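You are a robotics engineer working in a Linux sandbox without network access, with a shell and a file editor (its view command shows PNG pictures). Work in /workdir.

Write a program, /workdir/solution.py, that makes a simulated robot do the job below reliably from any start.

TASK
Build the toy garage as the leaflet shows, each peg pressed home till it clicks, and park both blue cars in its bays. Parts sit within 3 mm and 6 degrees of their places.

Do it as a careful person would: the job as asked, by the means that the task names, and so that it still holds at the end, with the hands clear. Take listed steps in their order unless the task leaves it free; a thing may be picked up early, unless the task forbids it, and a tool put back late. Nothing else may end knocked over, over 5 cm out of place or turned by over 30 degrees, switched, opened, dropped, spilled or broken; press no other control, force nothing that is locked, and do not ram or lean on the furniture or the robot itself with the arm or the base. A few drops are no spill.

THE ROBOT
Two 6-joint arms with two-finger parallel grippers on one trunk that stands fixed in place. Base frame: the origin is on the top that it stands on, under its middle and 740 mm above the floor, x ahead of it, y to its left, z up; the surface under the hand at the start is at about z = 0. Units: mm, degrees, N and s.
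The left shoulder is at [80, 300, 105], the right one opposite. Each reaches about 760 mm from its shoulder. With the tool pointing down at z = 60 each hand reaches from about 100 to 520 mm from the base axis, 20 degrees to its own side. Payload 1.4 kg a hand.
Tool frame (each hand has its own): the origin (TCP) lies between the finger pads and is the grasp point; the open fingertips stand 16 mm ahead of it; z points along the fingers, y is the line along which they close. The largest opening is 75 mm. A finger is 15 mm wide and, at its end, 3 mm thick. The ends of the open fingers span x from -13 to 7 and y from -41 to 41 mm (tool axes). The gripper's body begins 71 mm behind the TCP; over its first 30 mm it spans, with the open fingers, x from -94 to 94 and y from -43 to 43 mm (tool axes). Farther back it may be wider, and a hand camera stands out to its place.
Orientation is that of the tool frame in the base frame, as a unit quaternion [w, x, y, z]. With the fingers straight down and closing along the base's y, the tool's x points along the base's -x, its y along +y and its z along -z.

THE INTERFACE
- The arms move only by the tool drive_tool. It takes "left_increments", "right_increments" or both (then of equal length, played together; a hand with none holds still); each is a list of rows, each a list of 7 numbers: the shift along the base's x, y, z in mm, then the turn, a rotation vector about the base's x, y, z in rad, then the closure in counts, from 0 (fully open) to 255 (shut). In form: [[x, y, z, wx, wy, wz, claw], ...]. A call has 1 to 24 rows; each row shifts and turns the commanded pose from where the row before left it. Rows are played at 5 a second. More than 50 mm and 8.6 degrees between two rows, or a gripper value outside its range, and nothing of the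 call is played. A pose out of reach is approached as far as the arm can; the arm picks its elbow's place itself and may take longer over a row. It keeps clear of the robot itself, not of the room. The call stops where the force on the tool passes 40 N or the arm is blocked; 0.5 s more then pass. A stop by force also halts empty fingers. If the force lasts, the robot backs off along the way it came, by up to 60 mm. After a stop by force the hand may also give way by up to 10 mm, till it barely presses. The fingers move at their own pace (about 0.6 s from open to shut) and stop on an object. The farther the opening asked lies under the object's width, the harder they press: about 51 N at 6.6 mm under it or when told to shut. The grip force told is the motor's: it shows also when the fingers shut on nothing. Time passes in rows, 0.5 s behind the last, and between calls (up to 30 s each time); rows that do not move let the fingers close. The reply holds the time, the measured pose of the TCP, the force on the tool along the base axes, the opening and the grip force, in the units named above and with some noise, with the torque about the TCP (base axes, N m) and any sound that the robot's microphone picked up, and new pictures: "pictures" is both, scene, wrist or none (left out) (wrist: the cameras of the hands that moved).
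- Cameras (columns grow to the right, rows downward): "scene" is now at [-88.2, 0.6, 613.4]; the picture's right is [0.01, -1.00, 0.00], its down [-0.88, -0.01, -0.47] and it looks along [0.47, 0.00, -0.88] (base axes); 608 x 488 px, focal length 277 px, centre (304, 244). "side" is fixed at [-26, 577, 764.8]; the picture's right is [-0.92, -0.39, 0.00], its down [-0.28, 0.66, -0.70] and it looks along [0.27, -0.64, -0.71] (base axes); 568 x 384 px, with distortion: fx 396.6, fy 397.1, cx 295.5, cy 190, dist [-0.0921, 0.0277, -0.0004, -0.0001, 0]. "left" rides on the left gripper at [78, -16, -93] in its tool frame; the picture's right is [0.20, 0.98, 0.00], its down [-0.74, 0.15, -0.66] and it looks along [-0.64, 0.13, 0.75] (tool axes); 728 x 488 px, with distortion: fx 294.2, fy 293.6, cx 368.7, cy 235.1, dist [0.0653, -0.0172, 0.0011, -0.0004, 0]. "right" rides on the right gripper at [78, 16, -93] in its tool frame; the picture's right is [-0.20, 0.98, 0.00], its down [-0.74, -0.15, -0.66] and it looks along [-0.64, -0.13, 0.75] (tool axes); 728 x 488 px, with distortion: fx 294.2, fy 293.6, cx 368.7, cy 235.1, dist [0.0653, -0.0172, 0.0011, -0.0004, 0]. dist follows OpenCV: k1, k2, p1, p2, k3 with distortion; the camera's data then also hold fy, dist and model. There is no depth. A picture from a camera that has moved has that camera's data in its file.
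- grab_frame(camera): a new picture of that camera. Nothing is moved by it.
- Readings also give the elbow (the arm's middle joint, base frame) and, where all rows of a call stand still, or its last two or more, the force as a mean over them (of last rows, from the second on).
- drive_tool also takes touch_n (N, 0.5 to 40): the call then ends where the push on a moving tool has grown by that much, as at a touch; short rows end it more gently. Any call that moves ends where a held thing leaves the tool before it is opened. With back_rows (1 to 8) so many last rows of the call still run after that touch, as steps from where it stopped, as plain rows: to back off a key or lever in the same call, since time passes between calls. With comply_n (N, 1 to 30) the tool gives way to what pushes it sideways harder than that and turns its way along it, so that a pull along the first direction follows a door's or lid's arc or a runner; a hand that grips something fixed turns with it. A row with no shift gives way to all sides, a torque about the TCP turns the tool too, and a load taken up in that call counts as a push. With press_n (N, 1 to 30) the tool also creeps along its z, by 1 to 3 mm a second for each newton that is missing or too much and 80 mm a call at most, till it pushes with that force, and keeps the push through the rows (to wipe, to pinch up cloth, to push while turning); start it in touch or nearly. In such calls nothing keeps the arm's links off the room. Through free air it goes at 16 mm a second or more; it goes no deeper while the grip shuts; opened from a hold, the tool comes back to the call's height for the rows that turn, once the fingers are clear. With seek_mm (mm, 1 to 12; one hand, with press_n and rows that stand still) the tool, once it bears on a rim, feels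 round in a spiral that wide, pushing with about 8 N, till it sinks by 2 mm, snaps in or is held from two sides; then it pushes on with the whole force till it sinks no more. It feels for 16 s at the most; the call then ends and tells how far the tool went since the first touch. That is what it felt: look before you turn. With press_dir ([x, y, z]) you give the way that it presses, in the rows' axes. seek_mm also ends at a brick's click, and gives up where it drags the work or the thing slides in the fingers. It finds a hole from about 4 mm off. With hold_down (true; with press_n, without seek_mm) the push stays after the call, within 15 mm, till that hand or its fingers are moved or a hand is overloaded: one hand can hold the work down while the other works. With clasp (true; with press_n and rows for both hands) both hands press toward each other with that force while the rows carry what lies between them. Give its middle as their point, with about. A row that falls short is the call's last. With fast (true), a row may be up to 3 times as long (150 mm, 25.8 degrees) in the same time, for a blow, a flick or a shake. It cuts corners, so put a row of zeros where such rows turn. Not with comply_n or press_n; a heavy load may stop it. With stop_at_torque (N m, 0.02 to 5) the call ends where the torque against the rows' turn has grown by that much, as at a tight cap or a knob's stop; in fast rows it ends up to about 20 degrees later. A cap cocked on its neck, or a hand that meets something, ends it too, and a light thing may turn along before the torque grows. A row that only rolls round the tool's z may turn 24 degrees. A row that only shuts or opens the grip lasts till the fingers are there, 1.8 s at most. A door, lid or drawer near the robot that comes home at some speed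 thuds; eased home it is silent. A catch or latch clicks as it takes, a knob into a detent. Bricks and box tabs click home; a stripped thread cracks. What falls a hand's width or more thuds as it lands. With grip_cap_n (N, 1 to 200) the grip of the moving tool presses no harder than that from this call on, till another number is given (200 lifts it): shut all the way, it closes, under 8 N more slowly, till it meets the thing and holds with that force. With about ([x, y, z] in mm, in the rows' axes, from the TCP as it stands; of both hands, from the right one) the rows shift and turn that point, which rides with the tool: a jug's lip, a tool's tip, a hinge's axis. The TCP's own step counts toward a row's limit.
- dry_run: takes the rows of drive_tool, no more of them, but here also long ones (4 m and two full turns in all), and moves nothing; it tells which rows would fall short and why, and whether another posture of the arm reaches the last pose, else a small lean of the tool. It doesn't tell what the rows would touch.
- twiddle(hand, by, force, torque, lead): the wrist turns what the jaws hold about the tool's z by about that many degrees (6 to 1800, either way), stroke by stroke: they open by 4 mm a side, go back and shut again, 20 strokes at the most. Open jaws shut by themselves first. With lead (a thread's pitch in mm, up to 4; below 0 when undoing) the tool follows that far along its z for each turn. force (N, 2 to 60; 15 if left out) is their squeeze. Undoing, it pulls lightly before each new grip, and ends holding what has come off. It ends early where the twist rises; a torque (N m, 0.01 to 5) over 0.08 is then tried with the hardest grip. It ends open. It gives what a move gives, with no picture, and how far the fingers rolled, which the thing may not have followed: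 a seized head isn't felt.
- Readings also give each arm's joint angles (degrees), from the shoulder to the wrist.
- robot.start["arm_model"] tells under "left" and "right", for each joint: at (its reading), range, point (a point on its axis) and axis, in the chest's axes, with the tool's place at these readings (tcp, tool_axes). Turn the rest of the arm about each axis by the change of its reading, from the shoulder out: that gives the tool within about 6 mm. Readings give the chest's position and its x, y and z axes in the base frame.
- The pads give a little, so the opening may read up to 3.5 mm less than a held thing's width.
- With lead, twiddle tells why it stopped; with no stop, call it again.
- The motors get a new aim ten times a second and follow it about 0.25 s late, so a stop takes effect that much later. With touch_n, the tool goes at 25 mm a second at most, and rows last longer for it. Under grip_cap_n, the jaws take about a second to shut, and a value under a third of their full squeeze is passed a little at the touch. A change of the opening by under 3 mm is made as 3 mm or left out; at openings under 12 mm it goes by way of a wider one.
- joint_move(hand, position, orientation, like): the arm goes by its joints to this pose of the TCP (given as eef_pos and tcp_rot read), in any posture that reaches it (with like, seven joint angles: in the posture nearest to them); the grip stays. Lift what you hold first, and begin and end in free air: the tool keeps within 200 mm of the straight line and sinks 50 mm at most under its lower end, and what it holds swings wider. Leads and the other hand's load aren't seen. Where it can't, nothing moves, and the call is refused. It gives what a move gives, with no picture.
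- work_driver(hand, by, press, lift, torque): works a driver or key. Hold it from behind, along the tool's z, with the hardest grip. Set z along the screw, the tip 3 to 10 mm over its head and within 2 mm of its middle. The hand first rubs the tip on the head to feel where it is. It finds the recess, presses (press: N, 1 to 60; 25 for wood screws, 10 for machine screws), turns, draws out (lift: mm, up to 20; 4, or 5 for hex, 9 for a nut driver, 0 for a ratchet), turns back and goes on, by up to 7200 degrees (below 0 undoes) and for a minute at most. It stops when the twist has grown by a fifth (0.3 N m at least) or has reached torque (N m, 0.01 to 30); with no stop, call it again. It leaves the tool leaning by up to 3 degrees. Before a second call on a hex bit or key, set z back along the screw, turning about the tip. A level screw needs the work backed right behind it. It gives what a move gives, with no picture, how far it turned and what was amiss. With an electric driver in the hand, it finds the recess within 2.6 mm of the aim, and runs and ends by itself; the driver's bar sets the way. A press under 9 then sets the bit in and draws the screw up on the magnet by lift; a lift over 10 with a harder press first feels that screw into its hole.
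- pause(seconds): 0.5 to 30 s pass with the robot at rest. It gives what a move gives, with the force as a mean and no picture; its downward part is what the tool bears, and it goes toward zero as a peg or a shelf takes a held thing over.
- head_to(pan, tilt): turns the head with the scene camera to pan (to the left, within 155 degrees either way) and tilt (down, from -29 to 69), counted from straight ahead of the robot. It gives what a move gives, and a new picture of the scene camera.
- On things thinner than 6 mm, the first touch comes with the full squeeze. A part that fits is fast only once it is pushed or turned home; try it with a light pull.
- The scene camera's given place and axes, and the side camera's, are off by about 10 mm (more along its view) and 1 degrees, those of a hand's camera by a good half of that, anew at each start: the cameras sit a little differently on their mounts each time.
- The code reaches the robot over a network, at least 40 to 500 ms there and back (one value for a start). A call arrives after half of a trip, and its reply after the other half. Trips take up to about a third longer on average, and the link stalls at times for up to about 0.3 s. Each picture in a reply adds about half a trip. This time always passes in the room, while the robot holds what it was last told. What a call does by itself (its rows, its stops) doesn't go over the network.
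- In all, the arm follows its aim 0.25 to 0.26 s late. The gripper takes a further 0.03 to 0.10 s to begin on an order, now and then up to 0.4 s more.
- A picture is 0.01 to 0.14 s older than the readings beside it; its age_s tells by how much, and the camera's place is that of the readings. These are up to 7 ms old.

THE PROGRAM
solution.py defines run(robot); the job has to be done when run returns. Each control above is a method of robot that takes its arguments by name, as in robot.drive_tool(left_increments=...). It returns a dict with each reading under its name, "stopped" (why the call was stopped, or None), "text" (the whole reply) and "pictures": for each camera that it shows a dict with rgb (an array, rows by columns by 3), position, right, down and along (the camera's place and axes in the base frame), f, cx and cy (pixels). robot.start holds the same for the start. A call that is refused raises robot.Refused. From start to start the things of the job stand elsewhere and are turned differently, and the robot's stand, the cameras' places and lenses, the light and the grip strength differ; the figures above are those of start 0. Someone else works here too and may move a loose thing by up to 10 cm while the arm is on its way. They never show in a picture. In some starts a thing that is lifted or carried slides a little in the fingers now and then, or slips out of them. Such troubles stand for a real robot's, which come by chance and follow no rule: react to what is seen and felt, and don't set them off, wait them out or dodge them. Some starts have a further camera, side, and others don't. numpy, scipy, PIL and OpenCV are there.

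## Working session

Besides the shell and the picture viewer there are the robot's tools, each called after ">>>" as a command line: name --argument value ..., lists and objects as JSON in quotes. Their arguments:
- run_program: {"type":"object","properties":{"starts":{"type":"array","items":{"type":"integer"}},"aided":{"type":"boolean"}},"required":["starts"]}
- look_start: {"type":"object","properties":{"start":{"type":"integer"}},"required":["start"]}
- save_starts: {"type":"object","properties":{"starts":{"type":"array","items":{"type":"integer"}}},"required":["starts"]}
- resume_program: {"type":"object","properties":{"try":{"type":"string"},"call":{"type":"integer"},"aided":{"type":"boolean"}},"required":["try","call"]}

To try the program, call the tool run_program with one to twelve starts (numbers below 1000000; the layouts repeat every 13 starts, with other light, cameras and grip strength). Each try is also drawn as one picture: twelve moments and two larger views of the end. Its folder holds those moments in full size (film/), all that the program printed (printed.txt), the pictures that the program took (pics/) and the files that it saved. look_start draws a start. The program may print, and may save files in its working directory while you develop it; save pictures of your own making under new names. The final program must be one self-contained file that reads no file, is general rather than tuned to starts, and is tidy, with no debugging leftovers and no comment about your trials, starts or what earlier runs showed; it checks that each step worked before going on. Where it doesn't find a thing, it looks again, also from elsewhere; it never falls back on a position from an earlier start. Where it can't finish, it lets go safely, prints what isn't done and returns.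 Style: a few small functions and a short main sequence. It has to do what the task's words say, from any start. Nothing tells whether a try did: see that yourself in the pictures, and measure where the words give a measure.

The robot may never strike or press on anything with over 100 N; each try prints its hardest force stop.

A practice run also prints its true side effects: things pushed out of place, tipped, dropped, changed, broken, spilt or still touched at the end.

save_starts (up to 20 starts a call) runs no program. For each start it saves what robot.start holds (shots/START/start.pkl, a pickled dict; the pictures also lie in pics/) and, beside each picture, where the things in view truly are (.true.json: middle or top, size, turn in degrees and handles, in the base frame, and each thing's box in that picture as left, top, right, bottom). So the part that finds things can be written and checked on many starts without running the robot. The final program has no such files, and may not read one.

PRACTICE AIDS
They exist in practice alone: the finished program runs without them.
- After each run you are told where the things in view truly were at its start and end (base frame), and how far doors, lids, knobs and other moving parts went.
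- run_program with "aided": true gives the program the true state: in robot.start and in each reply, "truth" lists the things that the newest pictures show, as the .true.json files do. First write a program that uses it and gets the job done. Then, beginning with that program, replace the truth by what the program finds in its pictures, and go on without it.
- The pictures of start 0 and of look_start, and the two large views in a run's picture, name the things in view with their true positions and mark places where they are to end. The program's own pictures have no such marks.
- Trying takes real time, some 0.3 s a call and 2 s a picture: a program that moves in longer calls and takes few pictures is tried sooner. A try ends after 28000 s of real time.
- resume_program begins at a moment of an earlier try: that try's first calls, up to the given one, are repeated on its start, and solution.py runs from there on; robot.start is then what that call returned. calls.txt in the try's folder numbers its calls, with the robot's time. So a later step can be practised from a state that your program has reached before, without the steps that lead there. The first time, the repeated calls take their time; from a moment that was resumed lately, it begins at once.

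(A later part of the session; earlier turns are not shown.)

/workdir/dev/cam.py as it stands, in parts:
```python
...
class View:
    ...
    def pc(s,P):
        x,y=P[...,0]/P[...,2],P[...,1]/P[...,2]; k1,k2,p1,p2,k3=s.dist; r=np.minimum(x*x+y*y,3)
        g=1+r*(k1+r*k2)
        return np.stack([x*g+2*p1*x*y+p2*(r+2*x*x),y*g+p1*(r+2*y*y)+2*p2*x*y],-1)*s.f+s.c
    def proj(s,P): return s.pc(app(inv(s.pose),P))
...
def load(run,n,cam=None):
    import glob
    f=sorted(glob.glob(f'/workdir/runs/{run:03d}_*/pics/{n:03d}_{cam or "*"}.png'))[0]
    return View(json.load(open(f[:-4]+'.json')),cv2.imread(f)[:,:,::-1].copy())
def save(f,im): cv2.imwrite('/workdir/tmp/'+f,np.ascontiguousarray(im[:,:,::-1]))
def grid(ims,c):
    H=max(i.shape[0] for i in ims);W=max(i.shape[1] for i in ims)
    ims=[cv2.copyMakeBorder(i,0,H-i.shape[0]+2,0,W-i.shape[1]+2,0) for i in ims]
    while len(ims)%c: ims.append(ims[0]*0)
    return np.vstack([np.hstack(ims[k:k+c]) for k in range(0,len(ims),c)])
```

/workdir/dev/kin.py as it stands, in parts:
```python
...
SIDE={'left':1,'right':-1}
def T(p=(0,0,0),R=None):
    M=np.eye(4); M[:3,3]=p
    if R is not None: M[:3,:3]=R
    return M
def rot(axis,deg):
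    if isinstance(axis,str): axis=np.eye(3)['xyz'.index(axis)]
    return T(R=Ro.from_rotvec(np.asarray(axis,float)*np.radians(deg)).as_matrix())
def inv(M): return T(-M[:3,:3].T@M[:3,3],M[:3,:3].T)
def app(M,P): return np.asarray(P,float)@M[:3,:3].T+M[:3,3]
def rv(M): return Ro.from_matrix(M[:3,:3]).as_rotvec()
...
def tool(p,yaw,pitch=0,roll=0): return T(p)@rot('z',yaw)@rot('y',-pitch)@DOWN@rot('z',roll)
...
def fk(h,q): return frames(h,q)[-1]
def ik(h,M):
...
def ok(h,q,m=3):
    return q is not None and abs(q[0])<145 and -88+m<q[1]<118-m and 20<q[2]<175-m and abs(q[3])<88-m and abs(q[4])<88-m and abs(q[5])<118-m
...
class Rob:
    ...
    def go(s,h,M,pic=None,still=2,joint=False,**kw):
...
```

View /workdir/tmp/m.png

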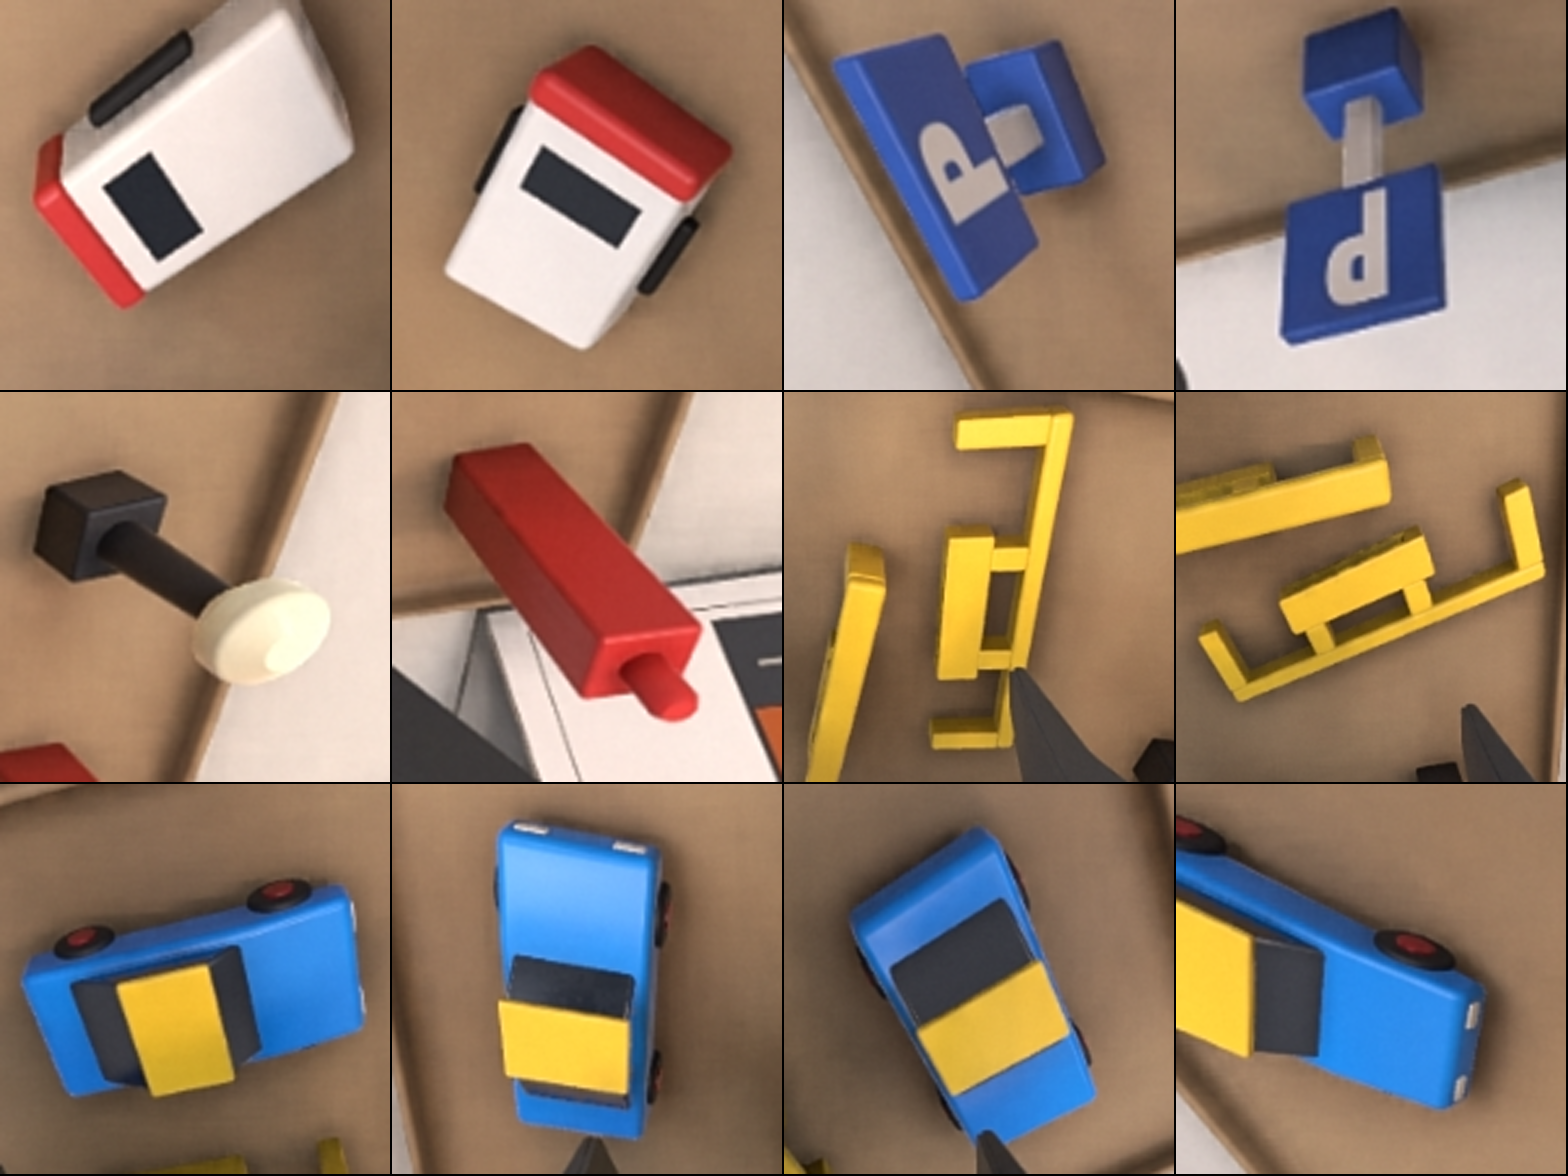

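```bash
cd /workdir/dev; cat > geo.py <<'E'
"""dev only: parametric models + bundle adjustment to measure part geometry"""
from cam import *
from scipy.spatial import ConvexHull
from scipy.optimize import least_squares
from scipy.ndimage import map_coordinates
def box(x0,x1,y0,y1,z0,z1): return [(x,y,z) for x in (x0,x1) for y in (y0,y1) for z in (z0,z1)]
def cbox(x,y,w,d,z0,z1): return box(x-w/2,x+w/2,y-d/2,y+d/2,z0,z1)
def lathe(prof,n=24,x=0,y=0): return [(x+r*np.cos(a),y+r*np.sin(a),z) for r,z in prof for a in np.arange(n)*2*np.pi/n]
def topo(V):
    V=np.array(V,float); H=ConvexHull(V); E=[]
    for i,nb in enumerate(H.neighbors):
        for j in nb:
            if j>i and H.equations[i,:3]@H.equations[j,:3]<0.9999:
                a,b=set(H.simplices[i])&set(H.simplices[j]); E.append((a,b,H.equations[i,:3],H.equations[j,:3]))
    eq=np.unique(H.equations.round(4),axis=0)
    return E,eq
class PM:
    """fn(p)-> list of (verts, bevel, kind)"""
    def __init__(s,fn,p,step=1.5): s.fn=fn; s.p=dict(p); s.step=step; s.build()
    def verts(s,p): return np.concatenate([np.array(x[0],float) for x in s.fn(p)])
    def build(s):
        A=[];s.eqs=[];off=0
        for k,(V,bev,kind) in enumerate(s.fn(s.p)):
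            V=np.array(V,float);E,eq=topo(V)
            if kind!='decal': s.eqs.append(eq)
            for a,b,n1,n2 in E:
                L=np.linalg.norm(V[a]-V[b])
                if L<0.4: continue
                n=max(1,int(L/s.step))
                for t in (np.arange(n)+.5)/n:
                    if n>2 and min(t,1-t)*L<1.0: continue
                    A.append((off+a,off+b,t,*n1,*n2,bev,k,kind=='decal'))
            off+=len(V)
        A=np.array(A,float); s.a,s.b=A[:,0].astype(int),A[:,1].astype(int); s.t=A[:,2:3]; s.n1=A[:,3:6]; s.n2=A[:,6:9]; s.bev=A[:,9]; s.k=A[:,10]; s.dec=A[:,11]>0
    def pts(s,V,i): return V[s.a[i]]*(1-s.t[i])+V[s.b[i]]*s.t[i]
def hidden(P,c,eqs,eps=0.15):
    out=np.zeros(len(P),bool); D=P-c; L=np.linalg.norm(D,axis=1); D=D/L[:,None]
    for eq in eqs:
        den=D@eq[:,:3].T; num=-(eq[:,:3]@c+eq[:,3]+0.03)
        t=num/np.where(np.abs(den)<1e-9,1e-9,den)
        tin=np.where(den<0,t,-1e9).max(1); tout=np.where(den>=0,t,1e9).min(1)
        out|=(tin<tout)&(tin<L-eps)&(tout>0)
    return out
def samples(m,M,v,others=()):
    V=m.verts(m.p); c=app(inv(M),v.pose[:3,3]); i=np.arange(len(m.a)); P=m.pts(V,i); d=c-P; d/=np.linalg.norm(d,axis=1)[:,None]
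    f1,f2=(m.n1*d).sum(1),(m.n2*d).sum(1); cs=(m.n1*m.n2).sum(1)
    sil=(f1*f2<0); use=sil|((f1>0.15)&(f2>0.15)&(cs<0.8)&~m.dec)
    tan=V[m.b]-V[m.a]; tan/=np.linalg.norm(tan,axis=1)[:,None]
    mid=m.n1+m.n2; mid/=np.linalg.norm(mid,axis=1)[:,None]+1e-9
    nn=np.cross(tan,d); nn/=np.linalg.norm(nn,axis=1)[:,None]+1e-9; nn*=np.sign((nn*mid).sum(1))[:,None]
    nn=np.where(sil[:,None],nn,mid)
    sh=m.bev[:,None]*(nn-(m.n1+m.n2)/(1+cs[:,None]+1e-9))
    use&=~hidden(P,c,m.eqs)
    W=app(M,P)
    for m2,M2 in others: use&=~hidden(app(inv(M2),W),app(inv(M2),v.pose[:3,3]),m2.eqs)
    Pc=app(inv(v.pose)@M,P+sh); use&=Pc[:,2]>20
    uv=v.pc(Pc); t2=v.pc(app(inv(v.pose)@M,P+sh+tan*.1))-uv; t2/=np.linalg.norm(t2,axis=1)[:,None]+1e-12
    H,Wd=v.rgb.shape[:2]; use&=(uv[:,0]>6)&(uv[:,0]<Wd-7)&(uv[:,1]>6)&(uv[:,1]<H-7)
    if hasattr(v,'mask'): use&=~v.mask[np.clip(uv[:,1],0,H-1).astype(int),np.clip(uv[:,0],0,Wd-1).astype(int)]
    i=i[use]; return i,sh[i],uv[i],t2[i]@[[0,1],[-1,0]],sil[i]
def search(v,uv,n,R,thr=6):
    if not hasattr(v,'img'): v.img=v.rgb.astype(np.float32)
    s=np.arange(-R-1,R+1.01,.5); t=n@[[0,-1],[1,0]]; pr=0
    for o in (-1,0,1):
        X=(uv[:,None]+n[:,None]*s[None,:,None]+o*t[:,None]).astype(np.float32)
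        pr=pr+cv2.remap(v.img,X[...,0],X[...,1],cv2.INTER_CUBIC)/3
    g=np.linalg.norm(pr[:,2:]-pr[:,:-2],axis=2); s=s[1:-1]
    pk=(g[:,1:-1]>g[:,:-2])&(g[:,1:-1]>=g[:,2:])&(g[:,1:-1]>thr)
    sc=np.where(pk,np.sqrt(g[:,1:-1])*np.exp(-.5*(s[1:-1]/(R*.7))**2),0); j=sc.argmax(1)+1; r=np.arange(len(uv))
    a,b,c=g[r,j-1],g[r,j],g[r,j+1]; ds=.25*(a-c)/(a-2*b+c-1e-9)
    return s[j]+np.clip(ds,-.5,.5),np.where(sc.max(1)>0,np.minimum(1,b/40),0)
def twist(x): return T(x[:3],Ro.from_rotvec(np.radians(x[3:6])).as_matrix())
def bundle(objs,views,free,R,camsig=(10,3),show=True,occl=True,scale=.4):
    """objs: list of dict(m,M,sig(6),M0); free: list of (model,key)"""
    obs=[]
    for vi,v in enumerate(views):
        for oi,o in enumerate(objs):
            if 'only' in o and vi not in o['only']: continue
            i,sh,uv,n,sil=samples(o['m'],o['M'],v,[(q['m'],q['M']) for q in objs if q is not o and occl])
            if len(i)<5: continue
            d,w=search(v,uv,n,R); w=w*np.where(sil,1,.5); k=w>0
            obs.append((vi,oi,i[k],sh[k],uv[k]+n[k]*d[k,None],n[k],np.sqrt(w[k])))
    nv,no=len(views),len(objs); ms=list({id(o['m']):o['m'] for o in objs}.values())
    def unpack(x):
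        C=[v.pose@twist(x[6*k:6*k+6]) for k,v in enumerate(views)]; O=[o['M']@twist(x[6*(nv+k):6*(nv+k)+6]) for k,o in enumerate(objs)]
        P={id(m):dict(m.p) for m in ms}
        for (m,key),d in zip(free,x[6*(nv+no):]): P[id(m)][key]+=d
        return C,O,P
    def dif(A,B): D=inv(A)@B; return np.r_[D[:3,3],np.degrees(rv(D))]
    def res(x):
        C,O,P=unpack(x); V={id(m):m.verts(P[id(m)]) for m in ms}; r=[]
        for vi,oi,i,sh,uv,n,w in obs:
            m=objs[oi]['m']; r.append(((views[vi].pc(app(inv(C[vi])@O[oi],m.pts(V[id(m)],i)+sh))-uv)*n).sum(1))
        pr=[dif(v.read,c)/np.repeat(camsig,3) for v,c in zip(views,C)]+[dif(o['M0'],M)/o['sig'] for o,M in zip(objs,O)]+[x[6*(nv+no):]/1.]
        return np.concatenate(r),np.concatenate(pr)
    x=np.zeros(6*(nv+no)+len(free)); w0=np.concatenate([o[-1] for o in obs]); r0,p0=res(x)
    J=[];Jp=[]
    for k in range(len(x)):
        e=x.copy(); e[k]=1e-3; r,p=res(e); J.append((r-r0)/1e-3); Jp.append((p-p0)/1e-3)
    J=np.array(J).T;Jp=np.array(Jp).T
    for it in range(12):
        r=r0+J@x; sc=max(scale,R/2*.7**it); w=w0**2/(1+(r/sc)**2)**1.5
        x=-np.linalg.solve(J.T@(J*w[:,None])+Jp.T@Jp,J.T@(w*r0)+Jp.T@p0)
    C,O,P=unpack(x)
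    for v,c in zip(views,C): v.pose=c
    for o,M in zip(objs,O): o['M']=M
    for m in ms:
        m.p=P[id(m)]
        if free: m.build()
    if show: print('R',R,'n',len(r),'med',np.median(np.abs(r)).round(3))
def draw(v,objs,k=2,crop=None,dot=1):
    im=cv2.resize(v.rgb,None,fx=k,fy=k,interpolation=cv2.INTER_CUBIC)
    for o in objs:
        for u in samples(o['m'],o['M'],v,[(q['m'],q['M']) for q in objs if q is not o])[2]:
            cv2.circle(im,tuple(np.round((u+.5)*k-.5).astype(int)),dot,(0,255,255),-1)
    return im if crop is None else im[crop[1]*k:crop[3]*k,crop[0]*k:crop[2]*k]
def fingermask(v):
    g=cv2.GaussianBlur(v.rgb,(0,0),1).max(2)<70; g[:150]=0; g[440:]=1
    n,l=cv2.connectedComponents(g.astype(np.uint8)); v.mask=cv2.dilate((l==l[-1,360]).astype(np.uint8),np.ones((9,9)))>0
def FM(v,h):
    m=np.zeros(v.rgb.shape[:2],np.uint8)
    P=[np.array([(287,218),(305,240),(315,488),(100,488),(120,440)]),np.array([(452,190),(475,195),(660,375),(660,488),(490,488)]),np.array([(100,400),(660,400),(660,488),(100,488)])]
    for p in P: cv2.fillPoly(m,[p if h=='right' else np.c_[735-p[:,0],p[:,1]-4]],1)
    v.mask=cv2.dilate(m,np.ones((15,15)))>0
def peg(x,y,w,d,z0,z1,c,ch): return cbox(x,y,w,d,z0,z1-ch)+cbox(x,y,w-2*c,d-2*c,z1-1e-3,z1)[1::2]
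def base(p):
    z=p['z']; S=[(cbox(0,0,280,170,0,z),p['bev'],'')]
    for k in range(9):
        for s in (-1,1): S.append((cbox(p['d0']+k*p['dp'],s*p['dy'],p['dl'],p['dw'],z,z+.01),0,'decal'))
    S.append(([(p['ix']+sx*(p['il']/2-4)+4*np.cos(a),sy*(p['iw']/2-4)+4*np.sin(a),zz) for sx in (-1,1) for sy in (-1,1) for a in np.arange(12)*np.pi/6 for zz in (z,z+.01)],0,'decal'))
    for x in (p['px0'],p['px1']):
        for s in (-1,1): S.append((peg(x,s*p['py'],p['pw'],p['pw'],z,p['pz'],p['c'],p['ch']),0,''))
    for x in (p['fx0'],p['fx1']): S.append((peg(x,0,p['fw'],p['fd'],z,p['fz'],p['c'],p['ch']),0,''))
    S.append((peg(p['rx'],0,p['rw'],p['rd'],z,p['rz'],p['c'],p['ch']),0,''))
    return S
E
cat > t3.py <<'E'
from geo import *
import pickle
m=PM(base,dict(z=14,bev=1.5,d0=-120,dp=30,dy=53.5,dl=17,dw=4,ix=-70,il=126,iw=34,px0=-123,px1=3,py=70,pw=12,pz=24,c=1,ch=1.5,fx0=-88,fx1=-38,fw=12,fd=6,fz=22,rx=46,rw=24,rd=10,rz=24))
B=T([253,-2,0])@rot('z',46)
# hand initialisation from the rectified picture: (pixel in rect, model xy)
init={56:[((87,243),(-120,-53.5)),((404,244),(90,-53.5)),((450,83),(120,53.5)),((224,82),(-30,53.5))],
58:[((176,238),(-60,-53.5)),((450,241),(120,-53.5)),((406,77),(90,53.5)),((223,77),(-30,53.5))],
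60:[((90,237),(-120,-53.5)),((468,243),(120,-53.5)),((474,73),(120,53.5)),((91,73),(-120,53.5))],
61:[((81,223),(-120,-53.5)),((458,223),(120,-53.5)),((269,54),(0,53.5)),((176,55),(-60,53.5))],
63:[((82,90),(-120,53.5)),((314,95),(30,53.5)),((125,254),(-90,-53.5)),((457,270),(120,-53.5))],
64:[((76,63),(-120,53.5)),((395,61),(90,53.5)),((441,226),(120,-53.5)),((166,225),(-60,-53.5))]}
views=[]
for n,c in init.items():
    v=load(4,n); FM(v,'right'); px=np.array([a for a,b in c]); P=app(B,np.c_[[b for a,b in c],[14]*4])
    uv=v.proj(app(B,np.c_[px[:,0]/1.5-170,110-px[:,1]/1.5,[14]*4]))
    x=least_squares(lambda x:np.r_[(v.pc(app(inv(v.pose@twist(x)),P))-uv).ravel(),x/10],np.zeros(6)).x; v.pose=v.pose@twist(x); views.append(v)
objs=[dict(m=m,M=B,M0=B,sig=np.ones(6)*.001)]
for R in (6,4): bundle(objs,views,[],R)
for R in (6,5,4,3,3,2,2,2): bundle(objs,views,[(m,k) for k in m.p],R)
print({k:round(float(x),2) for k,x in m.p.items()})
for v in views: D=v.pose@inv(v.read); print(v.pose[:3,3]-v.read[:3,3],np.degrees(rv(D)))
save('m.png',grid([draw(v,objs,2,(200,0,600,290)) for v in views[1:5]],2))
E
python3 t3.py
```

```text
R 6 n 5748 med 0.444
R 4 n 5702 med 0.41
R 6 n 5754 med 0.154
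R 5 n 5539 med 0.13
R 4 n 5531 med 0.126
R 3 n 5519 med 0.126
R 3 n 5522 med 0.124
R 2 n 5505 med 0.122
R 2 n 5507 med 0.122
R 2 n 5505 med 0.122
{'z': 15.44, 'bev': 1.5, 'd0': -120.83, 'dp': 29.59, 'dy': 53.08, 'dl': 17.27, 'dw': 3.74, 'ix': -70.0, 'il': 124.08, 'iw': 34.55, 'px0': -122.46, 'px1': 0.22, 'py': 68.47, 'pw': 10.02, 'pz': 25.68, 'c': 1.14, 'ch': 1.85, 'fx0': -85.24, 'fx1': -36.95, 'fw': 11.02, 'fd': 4.99, 'fz': 24.61, 'rx': 45.61, 'rw': 24.14, 'rd': 10.06, 'rz': 24.53}
[-3.02 -5.97 -0.1 ] [-0.17  0.41  0.33]
[-1.74 -6.08 -1.28] [-1.07  0.25  0.46]
[-1.65 -8.54 -1.58] [-1.52  0.27  0.37]
[  6.52 -10.44  -3.21] [-1.08  0.21  0.21]
[-4.84  0.18 -4.09] [-1.47  0.65  0.69]
[ 7.32 -7.52 -3.41] [-0.87  0.31  0.22]
```

View /workdir/tmp/m.png

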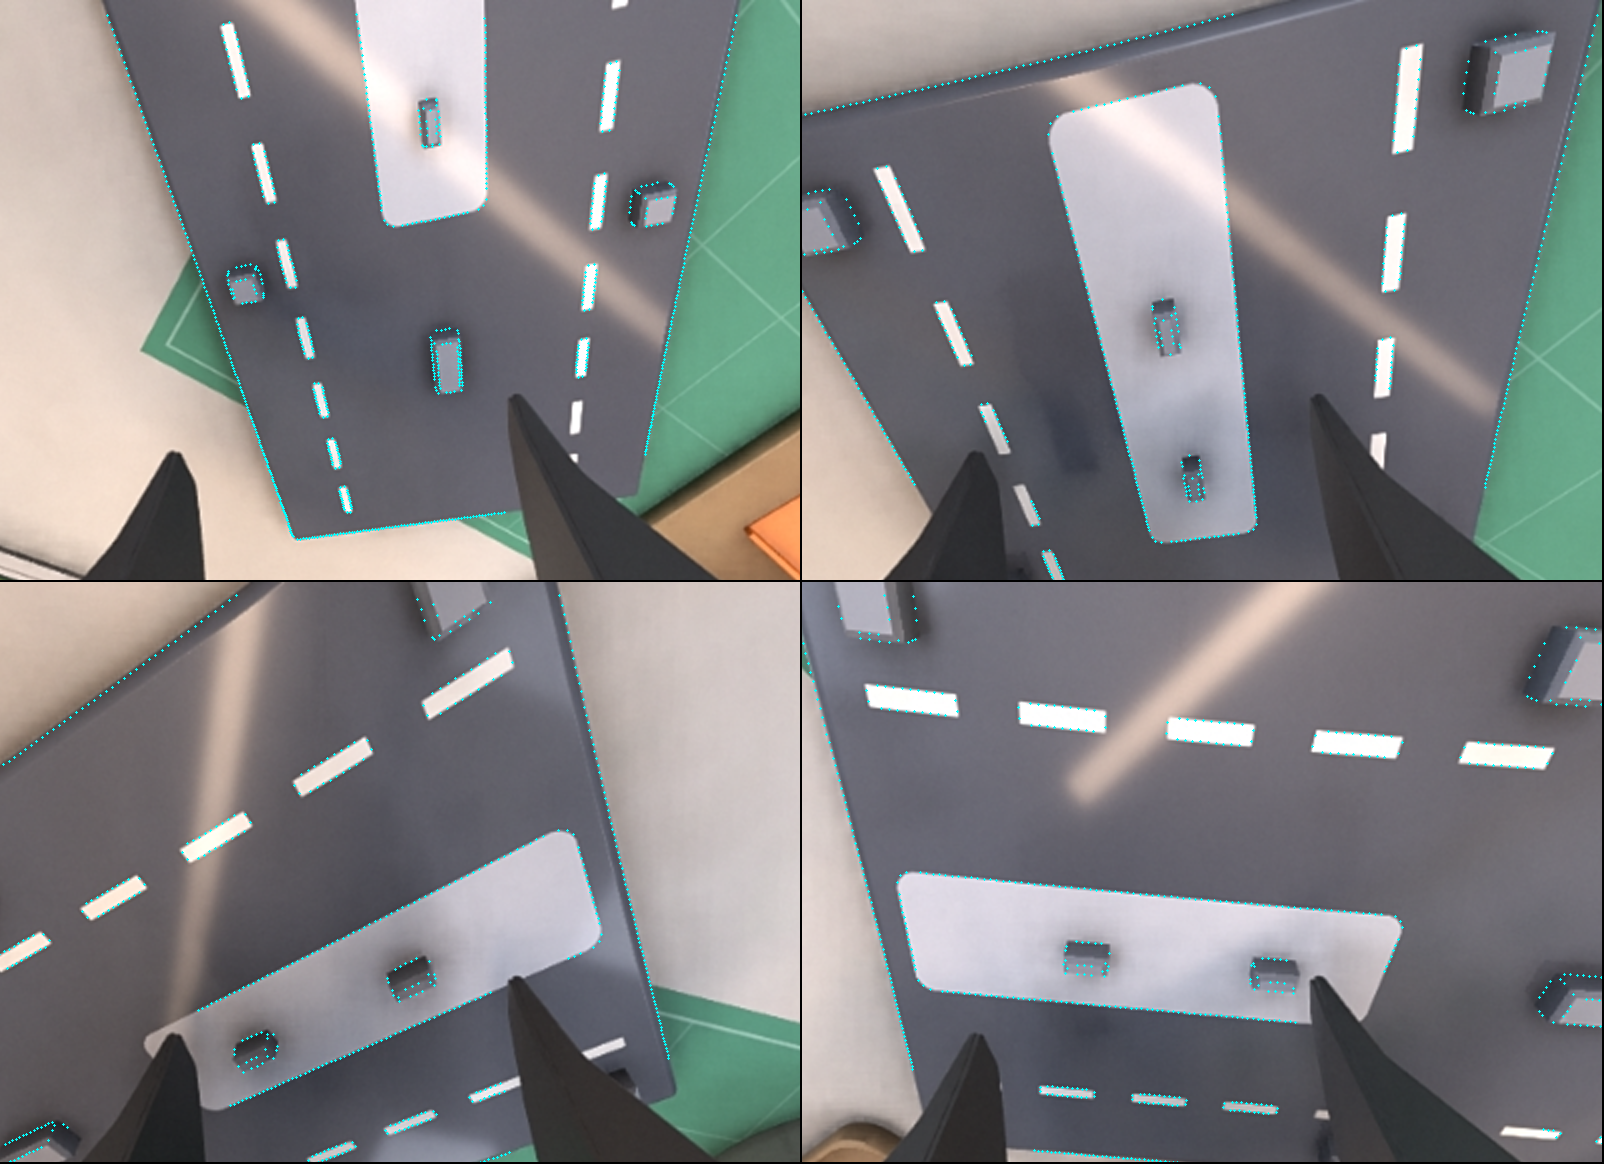

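```bash
cd /workdir; cat > solution.py <<'E'
import sys, pickle
sys.path.insert(0, '/workdir/dev')
from kin import *
rng = np.random.default_rng(1)
PTS = np.array([[0, 0, 16], [94, 0, -71], [-94, 43, -71], [-94, -43, -71], [0, 41, 16], [0, -41, 16], [-44, 0, -166], [100, 0, -120]])
def clear(h, q, z=105):
    P = app(fk(h, q), PTS)
    return P[:, 2].min() > z and (P[:, 0] < 420 + P[:, 2] * .6).all() and (np.hypot(P[:, 0] + 30, P[:, 1]) > 150).all() and (np.hypot(P[:, 0] - 60, P[:, 1] - 300 * SIDE[h]) > 130).all() and (P[:, 1] * SIDE[h] > -215).all()
def run(robot):
    R = Rob(robot)
    truth = {}
    for t in robot.start['truth']: truth.setdefault(t['name'], []).append(t)
    park = {h: np.array([55 * SIDE[h], -35, 110, 75, 0, 0.]) for h in SIDE}
    def via(h, q, pic=None):
        q0 = ik(h, R.cmd[h])
        if not all(clear(h, q0 + (q - q0) * t, 100) for t in np.linspace(0, 1, 12)):
            R.go(h, fk(h, np.r_[q0[0], -5, 80, 75, 0, q0[5]]), joint=True, still=0)
            R.go(h, fk(h, np.r_[q[0], -5, 80, 75, 0, q[5]]), joint=True, still=0)
        return R.go(h, fk(h, q), pic, joint=True)
    for h in SIDE:
        R.go(h, T([0, 0, 50]) @ R.cmd[h] @ rot('y', -12), still=0)
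        R.go(h, fk(h, park[h]), joint=True)
    R.log.append(robot.grab_frame(camera='scene'))
    R.log.append(robot.head_to(pan=0, tilt=58))
    def look(h, p, n, dist, wild):
        qs = []
        for k in range(20000):
            M = tool([0, 0, 0], rng.uniform(-180, 180), rng.uniform(-15, 45 if wild else 25), rng.uniform(-110, 110) if wild else 0)
            cam = M[:3, :3] @ [78, -16 * SIDE[h], -93]; d = M[:3, :3] @ [-.42, .12 * SIDE[h], .9]
            M[:3, 3] = p - d * rng.uniform(*dist) - cam
            q = ik(h, M)
            if d[2] < -.55 and ok(h, q, 8) and clear(h, q): qs.append(q)
            if len(qs) == n: break
        while qs:
            q0 = ik(h, R.cmd[h])
            q = qs.pop(int(np.argmin([np.abs(q - q0).max() for q in qs])))
            via(h, q, 'wrist')['what'] = p
    b = np.array(truth['garage base'][0]['centre'])
    for h in SIDE:
        look(h, b, 16, (220, 400), True)
        if h == 'left':
            look(h, np.array(truth['parking deck'][0]['centre']), 3, (200, 280), False)
            look(h, np.array(truth['garage ramp'][0]['centre']), 4, (200, 280), False)
        else:
            c = np.mean([t['centre'] for t in truth['lamp post'] + truth['parking sign']], 0)
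            look(h, c, 3, (240, 330), False)
            look(h, c - [150, 0, 20], 3, (240, 330), False)
        for claw in (100, 190, 255, 0):
            R.claw[h] = claw
            R.go(h, R.cmd[h], 'wrist' if claw else None, still=5)
        via(h, park[h])
    pickle.dump(R.log, open('log.pkl', 'wb'))
E
```

```text
(no output)
```

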